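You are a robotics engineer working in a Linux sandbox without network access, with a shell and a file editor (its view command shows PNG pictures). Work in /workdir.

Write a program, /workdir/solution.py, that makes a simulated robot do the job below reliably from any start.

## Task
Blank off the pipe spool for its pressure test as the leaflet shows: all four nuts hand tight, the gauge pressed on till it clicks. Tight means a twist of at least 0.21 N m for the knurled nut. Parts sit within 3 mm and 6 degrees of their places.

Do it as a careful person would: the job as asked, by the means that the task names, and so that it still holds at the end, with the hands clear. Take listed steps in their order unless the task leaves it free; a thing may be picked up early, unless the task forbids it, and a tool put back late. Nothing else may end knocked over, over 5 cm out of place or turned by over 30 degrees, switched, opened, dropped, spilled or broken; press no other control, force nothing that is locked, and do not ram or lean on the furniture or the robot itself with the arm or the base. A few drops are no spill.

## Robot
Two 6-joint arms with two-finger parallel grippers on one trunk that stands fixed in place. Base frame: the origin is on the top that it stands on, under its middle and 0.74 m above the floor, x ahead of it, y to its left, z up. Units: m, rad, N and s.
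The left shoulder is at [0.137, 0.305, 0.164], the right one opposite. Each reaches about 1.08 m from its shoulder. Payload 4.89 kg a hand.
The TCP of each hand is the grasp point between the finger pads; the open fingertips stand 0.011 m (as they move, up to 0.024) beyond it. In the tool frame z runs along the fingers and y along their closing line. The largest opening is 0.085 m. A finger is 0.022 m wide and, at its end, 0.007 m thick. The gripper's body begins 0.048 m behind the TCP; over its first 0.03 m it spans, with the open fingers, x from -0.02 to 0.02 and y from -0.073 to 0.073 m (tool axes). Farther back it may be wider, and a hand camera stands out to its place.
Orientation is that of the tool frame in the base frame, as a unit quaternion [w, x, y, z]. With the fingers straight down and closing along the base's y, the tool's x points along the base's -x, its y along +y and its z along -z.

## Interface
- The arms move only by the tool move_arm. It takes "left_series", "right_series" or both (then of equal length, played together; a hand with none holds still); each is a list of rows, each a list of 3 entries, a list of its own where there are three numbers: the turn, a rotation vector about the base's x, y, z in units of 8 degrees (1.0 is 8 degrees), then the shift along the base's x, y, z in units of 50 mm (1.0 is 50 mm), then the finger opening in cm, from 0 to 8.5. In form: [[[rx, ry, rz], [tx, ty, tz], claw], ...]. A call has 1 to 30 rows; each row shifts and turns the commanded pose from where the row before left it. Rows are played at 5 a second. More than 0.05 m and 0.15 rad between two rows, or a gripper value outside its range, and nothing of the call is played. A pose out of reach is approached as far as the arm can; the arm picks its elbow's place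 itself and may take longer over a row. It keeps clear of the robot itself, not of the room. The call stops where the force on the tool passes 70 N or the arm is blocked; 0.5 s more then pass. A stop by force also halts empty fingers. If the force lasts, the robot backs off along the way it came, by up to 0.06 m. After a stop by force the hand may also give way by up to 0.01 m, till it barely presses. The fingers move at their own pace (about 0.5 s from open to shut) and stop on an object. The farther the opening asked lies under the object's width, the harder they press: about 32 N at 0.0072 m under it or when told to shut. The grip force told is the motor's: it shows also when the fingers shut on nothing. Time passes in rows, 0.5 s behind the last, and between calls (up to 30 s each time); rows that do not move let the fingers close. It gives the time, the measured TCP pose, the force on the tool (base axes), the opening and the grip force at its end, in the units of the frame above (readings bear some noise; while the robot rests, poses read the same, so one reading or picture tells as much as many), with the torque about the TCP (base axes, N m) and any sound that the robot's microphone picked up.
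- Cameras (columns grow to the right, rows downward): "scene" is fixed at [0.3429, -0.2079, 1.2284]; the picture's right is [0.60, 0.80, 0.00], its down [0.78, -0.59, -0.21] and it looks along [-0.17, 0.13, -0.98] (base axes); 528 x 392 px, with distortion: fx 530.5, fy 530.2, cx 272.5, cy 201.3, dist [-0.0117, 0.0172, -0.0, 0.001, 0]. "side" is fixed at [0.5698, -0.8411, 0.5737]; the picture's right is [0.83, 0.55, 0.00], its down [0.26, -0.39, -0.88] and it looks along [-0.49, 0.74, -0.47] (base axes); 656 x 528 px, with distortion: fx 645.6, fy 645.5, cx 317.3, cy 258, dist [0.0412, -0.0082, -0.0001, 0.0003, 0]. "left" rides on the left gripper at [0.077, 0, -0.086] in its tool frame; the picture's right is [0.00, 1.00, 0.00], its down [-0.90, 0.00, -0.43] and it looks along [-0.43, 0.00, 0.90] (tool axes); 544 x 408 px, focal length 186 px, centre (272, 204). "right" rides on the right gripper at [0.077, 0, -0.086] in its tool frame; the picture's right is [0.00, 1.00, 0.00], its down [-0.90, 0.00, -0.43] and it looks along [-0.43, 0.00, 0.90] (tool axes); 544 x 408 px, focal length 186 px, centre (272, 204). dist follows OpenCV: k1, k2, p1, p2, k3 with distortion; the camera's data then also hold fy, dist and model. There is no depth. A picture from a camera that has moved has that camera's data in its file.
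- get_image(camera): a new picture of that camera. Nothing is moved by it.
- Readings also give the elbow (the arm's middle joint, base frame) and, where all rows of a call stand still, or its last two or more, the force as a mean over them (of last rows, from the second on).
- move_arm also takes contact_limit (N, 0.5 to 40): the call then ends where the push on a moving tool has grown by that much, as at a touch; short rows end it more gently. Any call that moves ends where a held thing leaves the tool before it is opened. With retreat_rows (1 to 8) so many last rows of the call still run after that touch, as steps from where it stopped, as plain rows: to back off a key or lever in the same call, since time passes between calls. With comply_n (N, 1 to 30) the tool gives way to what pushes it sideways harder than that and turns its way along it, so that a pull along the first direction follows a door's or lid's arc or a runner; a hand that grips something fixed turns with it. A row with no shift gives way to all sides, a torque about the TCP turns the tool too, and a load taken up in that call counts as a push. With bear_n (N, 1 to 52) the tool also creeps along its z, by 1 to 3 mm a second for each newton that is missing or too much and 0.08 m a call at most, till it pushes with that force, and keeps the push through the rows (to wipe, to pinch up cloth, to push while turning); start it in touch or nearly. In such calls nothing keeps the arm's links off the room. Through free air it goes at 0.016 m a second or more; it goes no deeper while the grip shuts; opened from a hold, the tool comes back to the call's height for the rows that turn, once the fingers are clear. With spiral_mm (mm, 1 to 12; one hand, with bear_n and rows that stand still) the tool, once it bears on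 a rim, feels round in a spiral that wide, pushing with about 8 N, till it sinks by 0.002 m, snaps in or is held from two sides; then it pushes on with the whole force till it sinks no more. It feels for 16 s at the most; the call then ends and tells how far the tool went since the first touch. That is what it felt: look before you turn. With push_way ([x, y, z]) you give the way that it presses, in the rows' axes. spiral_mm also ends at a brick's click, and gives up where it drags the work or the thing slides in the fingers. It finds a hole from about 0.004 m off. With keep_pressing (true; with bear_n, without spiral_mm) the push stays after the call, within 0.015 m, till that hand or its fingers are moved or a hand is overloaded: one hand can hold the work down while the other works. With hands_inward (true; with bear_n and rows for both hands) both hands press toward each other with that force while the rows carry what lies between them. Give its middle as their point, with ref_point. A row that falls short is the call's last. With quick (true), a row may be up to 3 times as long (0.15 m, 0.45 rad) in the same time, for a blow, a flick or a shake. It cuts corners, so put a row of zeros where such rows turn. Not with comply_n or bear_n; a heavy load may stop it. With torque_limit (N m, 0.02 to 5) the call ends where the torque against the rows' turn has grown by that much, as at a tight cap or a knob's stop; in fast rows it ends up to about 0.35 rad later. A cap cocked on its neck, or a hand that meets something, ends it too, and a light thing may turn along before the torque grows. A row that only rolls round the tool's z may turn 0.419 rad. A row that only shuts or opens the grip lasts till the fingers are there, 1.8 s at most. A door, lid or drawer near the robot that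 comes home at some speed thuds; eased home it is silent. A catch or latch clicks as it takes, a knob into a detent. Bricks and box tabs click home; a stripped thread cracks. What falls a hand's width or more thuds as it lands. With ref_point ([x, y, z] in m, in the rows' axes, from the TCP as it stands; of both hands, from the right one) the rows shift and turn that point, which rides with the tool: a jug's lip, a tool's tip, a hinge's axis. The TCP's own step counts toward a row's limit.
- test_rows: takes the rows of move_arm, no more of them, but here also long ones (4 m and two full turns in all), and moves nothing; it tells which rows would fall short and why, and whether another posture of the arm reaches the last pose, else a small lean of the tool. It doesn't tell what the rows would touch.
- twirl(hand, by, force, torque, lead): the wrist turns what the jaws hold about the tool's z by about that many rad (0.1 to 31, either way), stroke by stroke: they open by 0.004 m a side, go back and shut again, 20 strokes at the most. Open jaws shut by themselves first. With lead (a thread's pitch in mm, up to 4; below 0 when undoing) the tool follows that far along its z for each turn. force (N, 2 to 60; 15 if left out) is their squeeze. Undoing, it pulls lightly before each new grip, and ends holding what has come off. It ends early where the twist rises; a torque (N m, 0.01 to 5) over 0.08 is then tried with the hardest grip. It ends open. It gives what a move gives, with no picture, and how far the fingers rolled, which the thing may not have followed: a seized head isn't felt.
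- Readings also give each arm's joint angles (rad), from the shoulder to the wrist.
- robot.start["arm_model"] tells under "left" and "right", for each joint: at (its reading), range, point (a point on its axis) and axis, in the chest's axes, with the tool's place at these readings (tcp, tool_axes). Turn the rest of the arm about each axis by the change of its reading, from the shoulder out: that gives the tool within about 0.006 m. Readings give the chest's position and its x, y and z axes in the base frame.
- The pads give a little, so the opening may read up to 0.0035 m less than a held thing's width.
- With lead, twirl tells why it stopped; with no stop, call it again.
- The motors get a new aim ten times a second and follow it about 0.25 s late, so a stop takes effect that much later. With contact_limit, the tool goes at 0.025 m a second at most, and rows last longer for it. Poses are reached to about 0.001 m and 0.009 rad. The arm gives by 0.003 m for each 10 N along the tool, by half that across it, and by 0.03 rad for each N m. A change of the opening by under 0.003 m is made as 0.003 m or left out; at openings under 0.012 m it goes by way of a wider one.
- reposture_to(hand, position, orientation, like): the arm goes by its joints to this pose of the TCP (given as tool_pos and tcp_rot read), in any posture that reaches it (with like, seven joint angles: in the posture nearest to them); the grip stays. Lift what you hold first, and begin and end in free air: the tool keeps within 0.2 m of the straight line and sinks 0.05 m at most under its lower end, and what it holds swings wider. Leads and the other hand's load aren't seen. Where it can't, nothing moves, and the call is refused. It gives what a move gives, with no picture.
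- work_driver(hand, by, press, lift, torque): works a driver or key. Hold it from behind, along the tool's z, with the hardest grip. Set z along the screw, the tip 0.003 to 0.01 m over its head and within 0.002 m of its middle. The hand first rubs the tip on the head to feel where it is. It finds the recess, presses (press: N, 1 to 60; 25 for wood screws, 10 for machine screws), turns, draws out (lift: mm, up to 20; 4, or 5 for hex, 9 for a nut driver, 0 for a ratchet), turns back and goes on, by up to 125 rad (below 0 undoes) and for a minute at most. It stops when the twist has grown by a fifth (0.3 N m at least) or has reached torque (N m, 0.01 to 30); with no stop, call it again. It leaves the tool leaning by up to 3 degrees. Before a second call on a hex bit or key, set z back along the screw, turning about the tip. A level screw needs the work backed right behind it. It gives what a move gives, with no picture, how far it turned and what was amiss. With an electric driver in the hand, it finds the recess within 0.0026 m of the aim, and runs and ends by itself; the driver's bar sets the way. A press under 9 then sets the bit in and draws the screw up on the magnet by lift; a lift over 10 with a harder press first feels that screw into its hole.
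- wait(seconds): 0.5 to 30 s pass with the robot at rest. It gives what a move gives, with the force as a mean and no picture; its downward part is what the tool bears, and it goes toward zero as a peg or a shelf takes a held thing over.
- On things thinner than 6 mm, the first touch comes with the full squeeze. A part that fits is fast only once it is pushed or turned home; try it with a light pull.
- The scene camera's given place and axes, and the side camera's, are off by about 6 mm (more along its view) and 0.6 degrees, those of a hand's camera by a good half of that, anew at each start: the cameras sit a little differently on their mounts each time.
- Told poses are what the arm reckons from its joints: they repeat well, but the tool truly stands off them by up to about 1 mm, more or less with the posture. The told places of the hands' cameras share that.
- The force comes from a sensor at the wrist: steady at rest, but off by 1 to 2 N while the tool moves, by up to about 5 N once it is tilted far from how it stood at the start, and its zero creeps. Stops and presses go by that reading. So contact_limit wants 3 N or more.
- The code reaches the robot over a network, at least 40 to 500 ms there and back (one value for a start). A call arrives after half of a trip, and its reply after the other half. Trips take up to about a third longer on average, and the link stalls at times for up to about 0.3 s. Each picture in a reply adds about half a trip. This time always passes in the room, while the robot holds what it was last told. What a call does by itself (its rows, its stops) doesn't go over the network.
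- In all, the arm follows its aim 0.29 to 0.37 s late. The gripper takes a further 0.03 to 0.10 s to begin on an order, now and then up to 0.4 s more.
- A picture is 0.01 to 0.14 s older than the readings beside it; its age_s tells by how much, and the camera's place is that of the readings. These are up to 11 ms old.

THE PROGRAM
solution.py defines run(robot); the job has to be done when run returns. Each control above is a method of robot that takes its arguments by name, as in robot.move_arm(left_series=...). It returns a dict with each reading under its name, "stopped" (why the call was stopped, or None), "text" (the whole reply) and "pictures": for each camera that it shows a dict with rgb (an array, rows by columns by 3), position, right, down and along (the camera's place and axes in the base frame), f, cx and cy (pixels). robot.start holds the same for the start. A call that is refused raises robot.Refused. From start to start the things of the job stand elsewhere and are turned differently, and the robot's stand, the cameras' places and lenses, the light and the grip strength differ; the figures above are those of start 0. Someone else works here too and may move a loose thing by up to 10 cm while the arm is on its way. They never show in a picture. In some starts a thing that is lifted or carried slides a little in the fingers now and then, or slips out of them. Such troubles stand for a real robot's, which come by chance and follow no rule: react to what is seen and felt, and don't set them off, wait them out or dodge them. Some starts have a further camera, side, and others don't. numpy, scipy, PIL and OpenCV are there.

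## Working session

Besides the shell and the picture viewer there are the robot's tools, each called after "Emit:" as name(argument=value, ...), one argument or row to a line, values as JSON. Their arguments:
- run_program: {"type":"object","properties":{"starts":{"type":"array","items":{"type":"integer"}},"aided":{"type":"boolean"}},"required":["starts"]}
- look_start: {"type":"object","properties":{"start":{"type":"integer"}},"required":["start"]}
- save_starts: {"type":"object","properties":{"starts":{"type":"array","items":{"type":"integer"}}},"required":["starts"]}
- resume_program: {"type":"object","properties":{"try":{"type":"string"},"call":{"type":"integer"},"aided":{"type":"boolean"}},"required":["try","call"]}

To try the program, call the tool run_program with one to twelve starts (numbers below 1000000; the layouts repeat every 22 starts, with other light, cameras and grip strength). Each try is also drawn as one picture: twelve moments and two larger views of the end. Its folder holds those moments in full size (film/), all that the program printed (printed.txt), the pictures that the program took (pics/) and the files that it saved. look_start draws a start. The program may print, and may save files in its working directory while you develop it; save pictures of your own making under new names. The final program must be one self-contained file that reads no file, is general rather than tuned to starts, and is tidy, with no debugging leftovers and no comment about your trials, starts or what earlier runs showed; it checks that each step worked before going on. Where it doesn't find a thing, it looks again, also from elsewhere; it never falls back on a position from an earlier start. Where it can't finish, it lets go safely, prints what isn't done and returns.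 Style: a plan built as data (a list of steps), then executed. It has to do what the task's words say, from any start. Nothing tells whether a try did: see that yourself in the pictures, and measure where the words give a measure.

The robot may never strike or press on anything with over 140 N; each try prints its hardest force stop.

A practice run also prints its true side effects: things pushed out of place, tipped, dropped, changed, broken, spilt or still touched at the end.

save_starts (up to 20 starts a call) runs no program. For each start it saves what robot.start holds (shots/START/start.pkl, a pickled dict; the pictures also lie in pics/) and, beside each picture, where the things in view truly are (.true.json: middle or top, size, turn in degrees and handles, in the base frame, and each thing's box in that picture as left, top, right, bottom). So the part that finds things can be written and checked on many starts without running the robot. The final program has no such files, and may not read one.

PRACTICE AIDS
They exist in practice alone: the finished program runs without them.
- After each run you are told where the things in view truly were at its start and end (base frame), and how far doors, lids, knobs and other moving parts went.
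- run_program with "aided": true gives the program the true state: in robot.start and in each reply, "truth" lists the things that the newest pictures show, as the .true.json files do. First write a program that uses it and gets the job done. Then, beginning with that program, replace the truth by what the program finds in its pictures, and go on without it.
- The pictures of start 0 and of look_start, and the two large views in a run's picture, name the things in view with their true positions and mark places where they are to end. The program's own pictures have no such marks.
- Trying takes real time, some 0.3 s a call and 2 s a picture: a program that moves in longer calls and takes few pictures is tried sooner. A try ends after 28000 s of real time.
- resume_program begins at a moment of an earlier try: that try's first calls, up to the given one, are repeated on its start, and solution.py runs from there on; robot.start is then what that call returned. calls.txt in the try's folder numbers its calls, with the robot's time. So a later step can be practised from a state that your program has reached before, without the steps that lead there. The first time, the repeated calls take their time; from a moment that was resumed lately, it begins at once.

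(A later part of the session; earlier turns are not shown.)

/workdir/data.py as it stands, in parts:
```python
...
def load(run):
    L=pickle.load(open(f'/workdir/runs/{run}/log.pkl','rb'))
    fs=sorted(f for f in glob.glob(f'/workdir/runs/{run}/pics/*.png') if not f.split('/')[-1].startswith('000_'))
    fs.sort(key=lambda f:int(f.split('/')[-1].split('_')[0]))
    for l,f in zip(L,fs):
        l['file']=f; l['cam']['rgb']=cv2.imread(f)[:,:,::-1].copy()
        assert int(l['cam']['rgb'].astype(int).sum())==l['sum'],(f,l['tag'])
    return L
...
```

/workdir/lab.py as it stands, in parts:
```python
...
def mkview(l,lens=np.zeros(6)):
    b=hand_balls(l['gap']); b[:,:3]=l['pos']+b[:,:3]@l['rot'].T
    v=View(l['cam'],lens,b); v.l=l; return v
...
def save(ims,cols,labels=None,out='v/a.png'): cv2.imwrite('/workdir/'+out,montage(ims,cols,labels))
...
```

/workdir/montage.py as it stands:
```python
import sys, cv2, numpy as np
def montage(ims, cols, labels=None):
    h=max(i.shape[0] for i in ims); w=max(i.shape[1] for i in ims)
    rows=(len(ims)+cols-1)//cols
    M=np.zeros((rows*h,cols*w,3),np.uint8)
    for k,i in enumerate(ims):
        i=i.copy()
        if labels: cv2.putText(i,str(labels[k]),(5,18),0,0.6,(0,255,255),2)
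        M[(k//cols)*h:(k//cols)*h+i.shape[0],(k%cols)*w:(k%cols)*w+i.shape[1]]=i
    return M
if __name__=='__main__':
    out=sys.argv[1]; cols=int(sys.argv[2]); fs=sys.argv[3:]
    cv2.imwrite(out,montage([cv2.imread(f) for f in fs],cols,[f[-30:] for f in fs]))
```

```bash
cd /workdir; cut -c1-220 runs/019_start0/say.txt | head -34; echo; grep -v -E "stroke|  tw " runs/019_start1/say.txt | cut -c1-250
```

```text
   0/   0 get the arms ready
  25/  15 find the spool
  52/  38   calib [ 2.4577  1.6552 -4.8    -4.3548  7.3199  5.6915] spool(0.1009 -0.0807 0.0810 t0 y-0 s0.40)
  52/  38 lay the gasket on
  62/  58   scan #7 12.7s cover(0.2065 -0.3140 0.0211 t0 y6 s0.25) gasket(0.0353 -0.2910 0.0176 t0 y-0 s0.51) peg(0.0447 -0.1503 0.0160 t0 y0 s0.17) peg(0.0631 0.0240 0.0160 t0 y0 s0.16) peg(-0.1270 -0.1029 0.0160 t0 y0 
  82/  68   scan #9 0.2s gasket(0.0354 -0.2910 0.0176 t0 y0 s0.55)
  82/  68   close gasket(0.0354 -0.2910 0.0176 t0 y0 s0.55) err [ 0.4 -1.  -0.4] true tilt 0 yaw 90.0
  88/  72   feel 0.0381 False [ 0.011  -0.2675  0.0389] y-2.34 l0 [0.5 1.9 3.6]
  90/  73   grip 0.015 0.0205
  91/  74 !! Trouble('the left arm was held up: stopped in row 4 (left hand): the held thing left the tool; the commanded pose is now the measured one') @ ['put_on', 'pick', 'lift', 'move'] [ 0.0112 -0.2482  0.1034] y-2.
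  91/  74 get clear
  92/  75   grip 0.034 0.0335
  93/  76 lay the gasket on
 145/ 106   calib [ 1.2612 -2.417  -7.6943  1.959  -0.6157  1.0159] spool(0.1002 -0.0796 0.0810 t0 y-0 s0.39)
 155/ 128   scan #17 16.0s gauge(0.0507 0.1508 0.0805 t2 y-1 s0.24) nut(0.1239 0.0933 0.0250 t0 y0 s0.39) nut(0.1238 0.2169 0.0250 t0 y0 s0.37) nut(0.0615 0.2327 0.0250 t0 y0 s0.33) nut(0.1021 0.1625 0.0250 t0 y0 s0.32) 
 213/ 167   scan #19 9.3s cover(0.2063 -0.3138 0.0212 t0 y20 s0.32) gasket(0.0385 -0.2867 0.0176 t0 y-0 s0.52) peg(0.0635 0.0242 0.0160 t0 y-0 s0.21)
 229/ 176   scan #21 0.1s gasket(0.0388 -0.2871 0.0176 t0 y2 s0.55)
 229/ 176   close gasket(0.0388 -0.2871 0.0176 t0 y2 s0.55) err [ 0.8 -1.1 -0.4] true tilt 0 yaw 86.0
 236/ 181   feel 0.0381 False [ 0.0152 -0.2648  0.0392] y-2.34 l-0 [0.1 1.6 4.2]
 237/ 182   grip 0.015 0.0205
 242/ 188   held #22 [ 9.4 33.6 22.3] tw 0 s0.09 err [ 1.4 -5.2  5.5] true tilt 19 yaw 156.0
 245/ 191   feel 0.1003 True [ 0.0676 -0.0907  0.1119] y-1.56 l0 [-0.8  1.2  1.5]
 245/ 191 !! Trouble('the gasket has left the fingers') @ ['put_on', 'seat'] [ 0.0676 -0.0907  0.1119] y-1.56 l0
 245/ 191 get clear
 246/ 191   grip 0.034 0.0335
 248/ 192 lay the gasket on
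 259/ 220   scan #24 18.3s cover(0.2065 -0.3141 0.0211 t0 y20 s0.32) peg(0.0635 0.0246 0.0160 t0 y0 s0.20) peg(0.0442 -0.1506 0.0160 t0 y0 s0.15) peg(-0.1261 -0.1031 0.0160 t0 y0 s0.15)
 286/ 235   scan #26 1.1s
 329/ 280   scan #28 17.9s gauge(0.0506 0.1508 0.0806 t2 y-1 s0.24) nut(0.1237 0.0931 0.0250 t0 y0 s0.35) nut(0.0613 0.2327 0.0250 t0 y0 s0.34) nut(0.1236 0.2169 0.0250 t0 y0 s0.31) nut(0.1019 0.1626 0.0250 t0 y0 s0.29) 
 389/ 326   scan #30 16.1s cover(0.2060 -0.3140 0.0213 t0 y20 s0.34) peg(0.0461 -0.1496 0.0160 t0 y-0 s0.21) peg(0.1548 -0.0176 0.0160 t0 y-0 s0.16) peg(-0.1279 -0.1078 0.0160 t0 y0 s0.15)
 413/ 341   scan #32 1.1s
 456/ 382   scan #34 17.1s gauge(0.0493 0.1502 0.0785 t0 y-1 s0.25) nut(0.0612 0.2329 0.0250 t0 y0 s0.34) nut(0.1019 0.1625 0.0250 t0 y0 s0.33) nut(0.1236 0.0934 0.0250 t0 y0 s0.32) nut(0.1236 0.2170 0.0250 t0 y0 s0.27) 
 456/ 382 !! Trouble('no loose gasket is in view') @ ['put_on', 'pick', 'find'] [0.1007 0.2801 0.2592] y3.15 l0
 456/ 382 get clear

   0/   0 get the arms ready
  25/  13 find the spool
  53/  35   calib [ 0.9134 -3.8247  0.992   1.819  -0.1699 -1.1542] spool(0.1495 0.0808 0.0810 t0 y-0 s0.41)
  53/  35 lay the gasket on
  64/  55   scan #7 13.0s gasket(0.2147 0.2907 0.0176 t0 y-0 s0.51) peg(0.0394 0.2443 0.0160 t0 y0 s0.18) peg(-0.0721 0.0804 0.0160 t0 y-0 s0.16)
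  83/  65   scan #9 0.4s gasket(0.2147 0.2906 0.0175 t0 y0 s0.53)
  83/  65   close gasket(0.2147 0.2906 0.0175 t0 y0 s0.53) err [-0.3  0.6 -0.5] true tilt 0 yaw -90.0
  90/  68   feel 0.038 False [0.215  0.2573 0.0382] y-0.00 l0 [0.  0.5 0.8]
  91/  70   grip 0.015 0.0207
  98/  76   held #10 [-0.1 33.5 20.6] tw -0 s0.55 err [-0.   1.1  0.3] true tilt 0 yaw -90.0
 102/  79   feel 0.0986 True [0.1495 0.0479 0.1044] y-0.00 l0 [ 0.6 -0.2  1.8]
 104/  80   grip 0.034 0.034
 109/  83   shows #11 True gasket(0.1490 0.0809 0.0834 t0 y-0 s0.51) err [-0.5  0.8  0. ] true tilt 0 yaw -90.0
 109/  83 put the cover on
 172/ 118   calib [-0.2931  0.7774 -8.8188  5.7455  7.9993 -2.67  ] spool(0.1500 0.0807 0.0810 t0 y0 s0.35)
 190/ 164   scan #19 36.2s gauge(0.1992 -0.1499 0.0817 t1 y180 s0.24) nut(0.1348 -0.2103 0.0250 t0 y0 s0.40) nut(0.1395 -0.0910 0.0250 t0 y0 s0.39) nut(0.1375 -0.2666 0.0250 t0 y0 s0.38) nut(0.1482 -0.1403 0.0250 t0 y-0 s0.34) washer(0.0729 -0.2103 0
 266/ 235   scan #21 33.6s cover(0.0429 0.2451 0.0212 t0 y26 s0.24) peg(-0.0720 0.0826 0.0160 t0 y-0 s0.15)
 302/ 254   scan #23 0.3s cover(0.0432 0.2443 0.0211 t0 y26 s0.44)
 302/ 254   close cover(0.0432 0.2443 0.0211 t0 y26 s0.44) err [-0.8  0.3  0.1] true tilt 0 yaw -63.0
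 309/ 259   feel 0.0381 False [0.0435 0.2446 0.0381] y3.60 l-0 [0.5 0.  1.3]
 311/ 260   grip 0.0 0.0239
 317/ 267   held #24 [-0.3 -0.7 17.1] tw -0 s0.40 err [-0.3 -0.1  0.2] true tilt 0 yaw -90.0
 322/ 272   feel 0.1171 True [0.1498 0.0801 0.1223] y3.14 l-0 [-0.4 -0.3 -1. ]
 323/ 274   grip 0.046 0.0464
 328/ 277   shows #25 True cover(0.1488 0.0809 0.1053 t0 y-0 s0.35) err [-0.5  0.8  0. ] true tilt 0 yaw -90.0
 328/ 277 put washer 1 on
 370/ 300   scan #27 0.1s washer(0.0732 -0.0866 0.0205 t0 y0 s0.67)
 370/ 300   close washer(0.0732 -0.0866 0.0205 t0 y0 s0.67) err [ 0.2  0.4 -0.5] true tilt 0 yaw -90.0
 376/ 303   feel 0.04 False [ 0.0736 -0.0867  0.0397] y1.30 l0 [-1.4 -0.7 -1.2]
 377/ 304   grip 0.022 0.0289
 384/ 312   held #28 [-1.1 -0.1 19.2] tw -0 s0.25 err [ 0.9  0.8 -0.6] true tilt 0 yaw -112.0
 388/ 316   feel 0.1132 True [0.1851 0.1152 0.1195] y0.91 l0 [-1.3  0.6  0.6]
 389/ 319   grip 0.042 0.0424
 394/ 322   shows #29 True washer(0.1847 0.1144 0.0998 t0 y0 s0.30) err [ 0.3  1.1 -0. ] true tilt 0 yaw -112.0
 394/ 322 put washer 2 on
 402/ 328   scan #31 0.1s washer(0.0733 -0.1478 0.0205 t0 y0 s0.61)
 402/ 328   close washer(0.0733 -0.1478 0.0205 t0 y0 s0.61) err [ 0.3  0.2 -0.5] true tilt 0 yaw -92.0
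 408/ 331   feel 0.04 False [ 0.0731 -0.1477  0.0401] y0.91 l0 [-1.9  0.  -0.9]
 409/ 332   grip 0.022 0.0296
 415/ 339   held #32 [-0.1  0.2 19.8] tw -0 s0.49 err [ 0.6  1.1 -0.5] true tilt 1 yaw -92.0
 420/ 344   feel 0.1138 True [0.115  0.0443 0.1196] y0.91 l0 [-1.7  1.   0.5]
 421/ 346   grip 0.042 0.0416
 426/ 350   shows #33 True washer(0.1140 0.0431 0.1016 t0 y0 s0.40) err [ 0.7  1.3 -0. ] true tilt 0 yaw -91.0
 426/ 350 put washer 3 on
 433/ 356   scan #35 0.1s washer(0.0732 -0.2102 0.0205 t0 y-0 s0.61)
 433/ 356   close washer(0.0732 -0.2102 0.0205 t0 y-0 s0.61) err [ 0.2  0.8 -0.5] true tilt 0 yaw -90.0
 439/ 359   feel 0.04 False [ 0.0731 -0.2107  0.0402] y0.78 l0 [-1.7  0.3 -0.4]
 440/ 360   grip 0.022 0.0289
 448/ 369   held #36 [-0.3  0.1 19.7] tw 0 s0.34 err [ 1.  -0.7 -0.9] true tilt 0 yaw -165.0
 451/ 372   feel 0.1137 True [0.1142 0.1158 0.1347] y-0.53 l0 [-1.7  0.6 -1.5]
 453/ 374   held #37 [-0.2  0.3 19.7] tw -0 s0.39 err [ 0.2  0.4 -0.5] true tilt 0 yaw -165.0
 457/ 380   feel 0.1137 True [0.1143 0.1153 0.1195] y-0.52 l0 [-1.5  0.7  0.5]
 458/ 383   grip 0.042 0.0424
 463/ 386   shows #38 True washer(0.1126 0.1170 0.1019 t0 y0 s0.39) err [ 0.6  1.  -0. ] true tilt 0 yaw -165.0
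 463/ 386 put washer 4 on
 472/ 393   scan #40 0.1s washer(0.0730 -0.2725 0.0205 t0 y-0 s0.70)
 472/ 393   close washer(0.0730 -0.2725 0.0205 t0 y-0 s0.70) err [-0.   0.5 -0.5] true tilt 0 yaw -90.0
 478/ 396   feel 0.04 False [ 0.0732 -0.2723  0.0399] y-2.21 l0 [-2.   0.6 -0.2]
 479/ 398   grip 0.022 0.0296
 486/ 407   held #41 [-1.5 -0.  19.4] tw -0 s0.21 err [ 0.4 -1.  -0.6] true tilt 1 yaw -16.0
 490/ 411   feel 0.1134 True [0.1845 0.0456 0.1293] y-0.92 l-0 [-1.2 -0.2 -1.7]
 491/ 413   held #42 [-0.3 -0.  19.4] tw -0 s0.25 err [-0.2  0.6 -0.4] true tilt 1 yaw -16.0
 495/ 418   feel 0.1134 True [0.185  0.0452 0.1195] y-0.91 l-0 [-1.9  0.6  0.2]
 496/ 421   grip 0.042 0.0428
 501/ 424   shows #43 True washer(0.1842 0.0462 0.1003 t0 y0 s0.29) err [ 0.4  0.4 -0. ] true tilt 0 yaw -15.0
 501/ 424 put nut 1 on
 507/ 431   scan #45 1.9s nut(0.1396 -0.0914 0.0250 t0 y0 s0.41)
 507/ 431   close nut(0.1396 -0.0914 0.0250 t0 y0 s0.41) err [ 0.6  0.6 -0. ] true tilt 0 yaw -90.0
 516/ 435   feel 0.04 False [ 0.1399 -0.0913  0.0399] y-1.17 l0 [-0.5 -0.1 -0.1]
 517/ 436   grip 0.022 0.0217
 517/ 436 !! Trouble('the fingers did not get the nut') @ ['put_on', 'pick'] [ 0.1399 -0.0913  0.0399] y-1.17 l0
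 517/ 436 get clear
 519/ 436   grip 0.0297 0.0296
 520/ 437 put nut 1 on
 533/ 451   scan #47 5.4s gauge(0.1993 -0.1499 0.0809 t2 y179 s0.23) nut(0.1350 -0.2101 0.0250 t0 y0 s0.41) nut(0.1483 -0.1404 0.0250 t0 y0 s0.39) nut(0.1375 -0.2669 0.0250 t0 y0 s0.37) nut(0.0870 -0.1306 0.0250 t0 y0 s0.30) peg(0.0730 -0.2105 0.0160
 546/ 458   scan #49 0.2s nut(0.0871 -0.1305 0.0250 t0 y-0 s0.32) peg(0.0728 -0.1488 0.0160 t0 y0 s0.18)
 546/ 458   close nut(0.0871 -0.1305 0.0250 t0 y-0 s0.32) err [ 0.1  0.5 -0. ] true tilt 0 yaw -86.0
 553/ 461   feel 0.04 False [ 0.0873 -0.1303  0.0393] y-2.21 l0 [-1.5 -0.1 -1.1]
 554/ 462   grip 0.022 0.0293
 561/ 470   held #50 [-0.  -0.1 14.5] tw 0 s0.34 err [ 0.1 -0.1 -0.4] true tilt 0 yaw -85.0
 564/ 473   feel 0.1381 True [0.1856 0.1157 0.1426] y-2.21 l0 [-1.1 -0.2 -0.2]
 566/ 473   grip 0.041 0.0416
 571/ 477   shows #51 True nut(0.1852 0.1156 0.1282 t0 y0 s0.33) err [0.3 1.1 0.6] true tilt 0 yaw -84.0
 571/ 477 run nut 1 down
 585/ 486   feel 0.1436 False [0.1854 0.1158 0.1439] y1.90 l0 [-1.2  0.3 -0.4]
 655/ 549   grip 0.0376 0.038
 656/ 550 put nut 2 on
 666/ 558   scan #53 0.4s nut(0.1485 -0.1402 0.0250 t0 y-0 s0.47)
 666/ 558   close nut(0.1485 -0.1402 0.0250 t0 y-0 s0.47) err [ 0.5  0.8 -0. ] true tilt 0 yaw -101.0
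 672/ 562   feel 0.04 False [ 0.1487 -0.1405  0.0392] y0.01 l-0 [-1.5  0.5 -0.7]
 673/ 563   grip 0.022 0.0293
 680/ 573   held #54 [ 0.3  0.3 14.4] tw 0 s0.25 err [-0.   0.8 -0.1] true tilt 1 yaw -65.0
 683/ 577   feel 0.138 True [0.1154 0.0452 0.1425] y0.65 l0 [-1.6  0.3 -0.8]
 684/ 578   grip 0.041 0.0412
 690/ 582   shows #55 True nut(0.1155 0.0457 0.1269 t0 y0 s0.37) err [-0.3  0.3  0.6] true tilt 0 yaw -65.0
 690/ 582 run nut 2 down
 698/ 587   feel 0.1436 False [0.1153 0.0455 0.1434] y1.60 l0 [-1.8  0.1 -0.8]
 762/ 654   grip 0.0376 0.0372
 763/ 655 put nut 3 on
 772/ 662   scan #57 0.1s nut(0.1348 -0.2103 0.0250 t0 y0 s0.40)
 772/ 662   close nut(0.1348 -0.2103 0.0250 t0 y0 s0.40) err [-0.2  0.7 -0. ] true tilt 0 yaw -69.0
 780/ 666   feel 0.04 False [ 0.1347 -0.2103  0.0405] y-1.69 l-0 [-0.8  0.3 -1.4]
 781/ 667   grip 0.022 0.03
 788/ 677   held #58 [ 0.   0.1 15.5] tw 0 s0.23 err [-0.   0.6  0.2] true tilt 0 yaw -46.0
 792/ 681   feel 0.1391 True [0.1146 0.1154 0.1438] y-1.30 l-0 [-1.8  1.  -0.8]
 793/ 682   grip 0.041 0.0412
 798/ 686   shows #59 True nut(0.1148 0.1149 0.1269 t0 y0 s0.36) err [-0.4  1.   0.6] true tilt 0 yaw -46.0
 798/ 686 run nut 3 down
 810/ 694   feel 0.1436 False [0.1149 0.1157 0.1443] y1.79 l-0 [-1.1 -0.2 -0.9]
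 879/ 765   grip 0.0373 0.0376
 880/ 766 put nut 4 on
 889/ 774   scan #61 0.1s nut(0.1377 -0.2669 0.0249 t0 y-0 s0.45)
 889/ 774   close nut(0.1377 -0.2669 0.0249 t0 y-0 s0.45) err [ 0.7  0.1 -0.1] true tilt 0 yaw -100.0
 895/ 777   feel 0.0399 False [ 0.1373 -0.2673  0.0396] y0.13 l-0 [-1.6 -0.2 -0.9]
 896/ 778   grip 0.022 0.0293
 904/ 788   held #62 [-0.2 -0.  14.7] tw 0 s0.24 err [ 0.1  0.2 -0.2] true tilt 0 yaw -122.0
 907/ 791   feel 0.1383 True [0.1853 0.0448 0.1432] y-0.26 l0 [-1.5 -0.2  0.4]
 908/ 793   grip 0.041 0.0416
 913/ 797   shows #63 True nut(0.1868 0.0445 0.1255 t0 y0 s0.41) err [0.4 0.4 0.6] true tilt 0 yaw -121.0
 913/ 797 run nut 4 down
 923/ 802   feel 0.1436 False [0.1857 0.0456 0.1433] y1.79 l-0 [-1.3  0.  -0.7]
 988/ 856   grip 0.038 0.0384
 990/ 857 tighten nut 1
1008/ 866   feel 0.1345 False [0.1858 0.1157 0.1344] y1.90 l-0 [-0.5  0.3 -1. ]
1020/ 884   grip 0.0369 0.0372
1021/ 884 tighten nut 2
1029/ 889   feel 0.1346 False [0.1155 0.0451 0.134 ] y1.60 l0 [-1.   0.8 -0.4]
1047/ 927   grip 0.0373 0.0372
1048/ 928 tighten nut 3
1057/ 934   feel 0.1345 False [0.1147 0.1157 0.1341] y1.80 l0 [-1.4  0.2 -0.3]
1066/ 954   grip 0.038 0.038
1067/ 955 tighten nut 4
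1075/ 960   feel 0.1346 False [0.1861 0.045  0.1348] y1.80 l-0 [-0.6  0.6 -0.9]
1088/ 984   grip 0.0376 0.0376
1089/ 985 see which way the gauge is to face
1089/ 985   nipple [0.0000e+00 0.0000e+00 3.5036e+00 4.0000e-04]
1089/ 985 press the gauge on
1098/1000   scan #65 6.9s gauge(0.2003 -0.1495 0.0785 t0 y180 s0.25)
1098/1000   close gauge(0.2003 -0.1495 0.0785 t0 y180 s0.25) err [1.3 0.5 0. ] true tilt 0 yaw -90.0
1112/1008   feel 0.085 False [ 0.2006 -0.1493  0.0845] y-0.00 l-0 [-0.8  0.2 -0.6]
1114/1010   grip 0.0 0.0629
1120/1017   held #66 [0.2 0.2 6.4] tw 0 s0.30 err [ 1.   0.1 -0.3] true tilt 1 yaw -90.0
1124/1021   feel 0.1879 True [0.1506 0.0799 0.1924] y-0.00 l0 [-0.8  0.4 -1.6]
1126/1024   push 0.1922 [-0.5  1.1  2. ]
1127/1027   push 0.1921 [-1.1  1.7  7.4]
1128/1030   push 0.1921 [-2.   3.  13.1]
1130/1034   push 0.1917 [-1.5  3.8 17.7]
1131/1038     heard: snap
1131/1038   push 0.1908 [-2.5  8.2 21.7]
1133/1043   push 0.1909 [ 0.3  0.2 -4.3]
1133/1043   feel 0.2004 True [0.1511 0.0801 0.1909] y-0.00 l-0 [ 0.3  0.2 -4.3]
1136/1047   grip 0.085 0.0851
1140/1051   shows #67 True gauge(0.1506 0.0805 0.1845 t0 y180 s0.22) err [0.  0.7 2. ] true tilt 0 yaw -90.0
1140/1051 stand clear
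1142/1052   grip 0.085 0.0851
```

View /workdir/runs/019_start1/film.png

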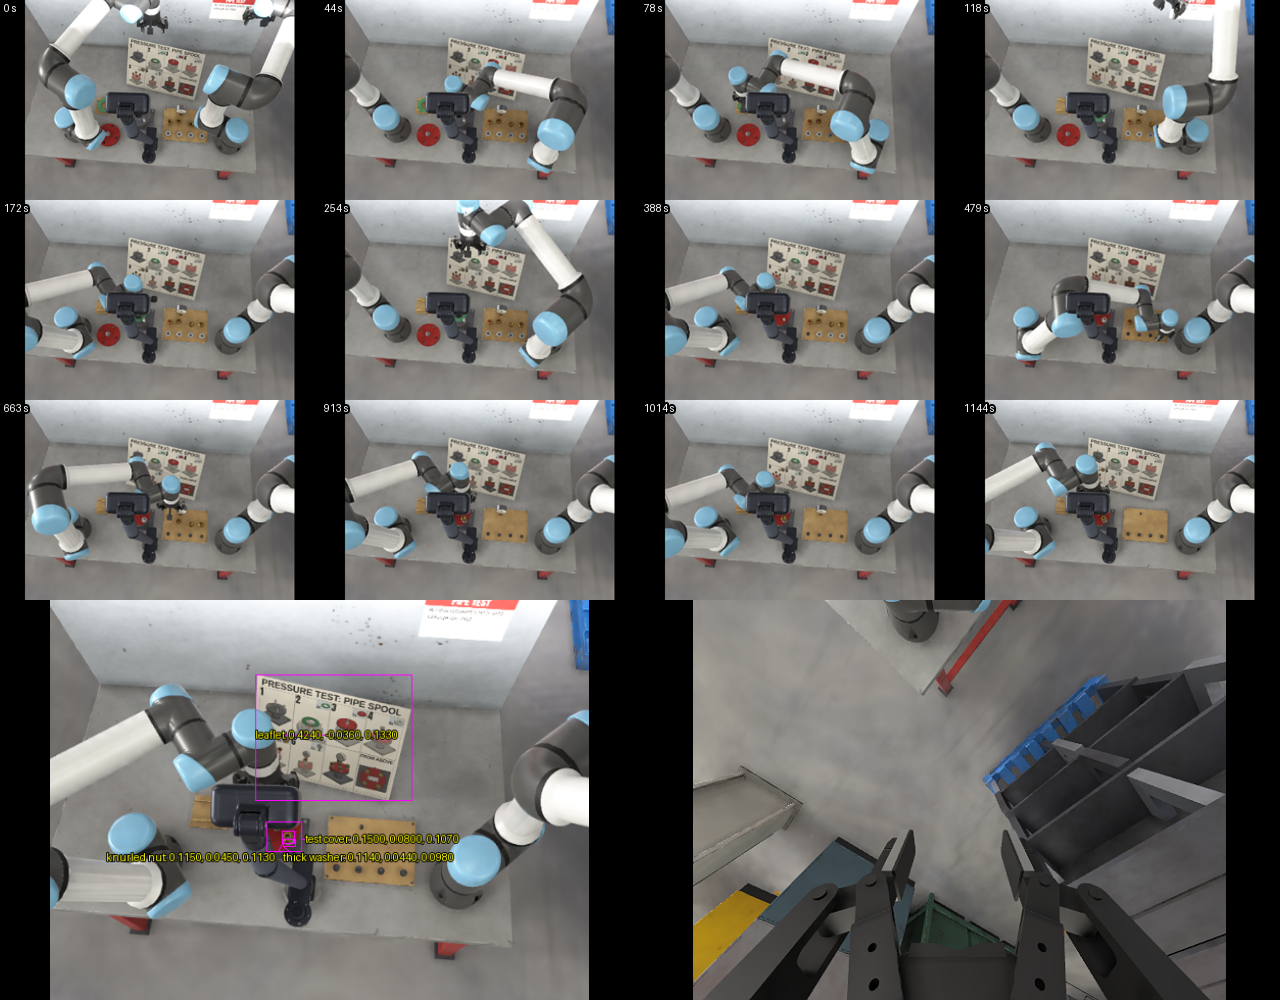

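```bash
cd /workdir && grep -E "stroke|  tw |tighten" runs/019_start1/say.txt | cut -c1-130 | sed -n '1,9p;30,200p' | awk '/  tw /{printf "%s ", $(NF-3)~/^\[/?$(NF-4):$5; next}{print}' | cut -c1-200; cat >> lab.py <<'E'
def logs(run):
    L=pickle.load(open(f'/workdir/runs/{run}/log.pkl','rb'))
    fs=[f for f in glob.glob(f'/workdir/runs/{run}/pics/*.png') if not f.split('/')[-1].startswith('000_')]
    fs.sort(key=lambda f:int(f.split('/')[-1].split('_')[0]))
    for l,f in zip(L,fs): l['file']=f; l['run']=run
    return L[:len(fs)]
def lv(l):
    if 'rgb' not in l['cam']:
        l['cam']['rgb']=cv2.imread(l['file'])[:,:,::-1].copy(); assert int(l['cam']['rgb'].astype(int).sum())==l['sum']
    return mkview(l,l['lens'])
E
cat > e.py <<'E'
from lab import *
L=logs('019_start1'); L0=logs('019_start0')
ims=[cv2.resize(lv(L[i]).l['cam']['rgb'][150:310,192:352,::-1],None,fx=2.5,fy=2.5,interpolation=cv2.INTER_CUBIC) for i in (28,32,36,37,41,42)]
ims+=[cv2.resize(lv(L0[i]).l['cam']['rgb'][60:310,147:397,::-1],None,fx=1.6,fy=1.6,interpolation=cv2.INTER_CUBIC) for i in (9,22)]
ims+=[lv(L[i]).l['cam']['rgb'][0:310,72:472,::-1] for i in (6,7)]+[lv(L0[i]).l['cam']['rgb'][0:310,72:472,::-1] for i in (6,7)]
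save(ims,4)
E
python e.py
```

```text
 590/ 490   stroke [0.1851 0.1155 0.1427] y-3.50 l0 [-1.  -3.3 -0.6] 0.04 None
 600/ 498   stroke [0.185  0.1154 0.1409] y-3.50 l0 [-1.4 -3.6 -0.8] 0.03 None
 610/ 506   stroke [0.1851 0.1155 0.1399] y-3.50 l0 [-0.9 -3.3 -1.5] 0.02 None
 619/ 514   stroke [0.1852 0.1155 0.1381] y-3.50 l0 [-0.7 -3.4 -1.1] 0.03 None
 629/ 522   stroke [0.1854 0.1154 0.1367] y-3.50 l0 [-1.2 -4.6 -0.6] 0.03 None
 638/ 531   stroke [0.1847 0.1154 0.1356] y-3.50 l-0 [-4.2  0.8  0.9] 0.02 None
 647/ 540   stroke [0.1853 0.1155 0.1342] y-3.50 l-0 [-1.9 -3.8 -0.9] 0.13 None
 654/ 548   stroke [0.1854 0.116  0.1338] y1.66 l0 [-0.7 -0.2 -0.3] -0.25 stopped in row 3 (left hand): the torque grew by the amo
 704/ 594   stroke [0.1144 0.0451 0.1423] y-3.80 l-0 [-4.4 -0.8 -0.9] 0.02 None
 987/ 855   stroke [0.185  0.0448 0.1332] y-3.57 l-0 [-1.2 -0.8 -1.1] -0.08 stopped in row 14 (left hand): the torque grew by the 
 990/ 857 tighten nut 1
0.36 0.16 0.16 0.18 0.06 0.36 1021/ 884 tighten nut 2
0.09 0.07 0.16 0.17 0.22 0.19 0.06 0.28 0.26 0.43 0.47 1048/ 928 tighten nut 3
0.14 0.3 0.45 0.36 1067/ 955 tighten nut 4
0.09 0.12 0.15 0.2 0.31 0.52 0.43 
```

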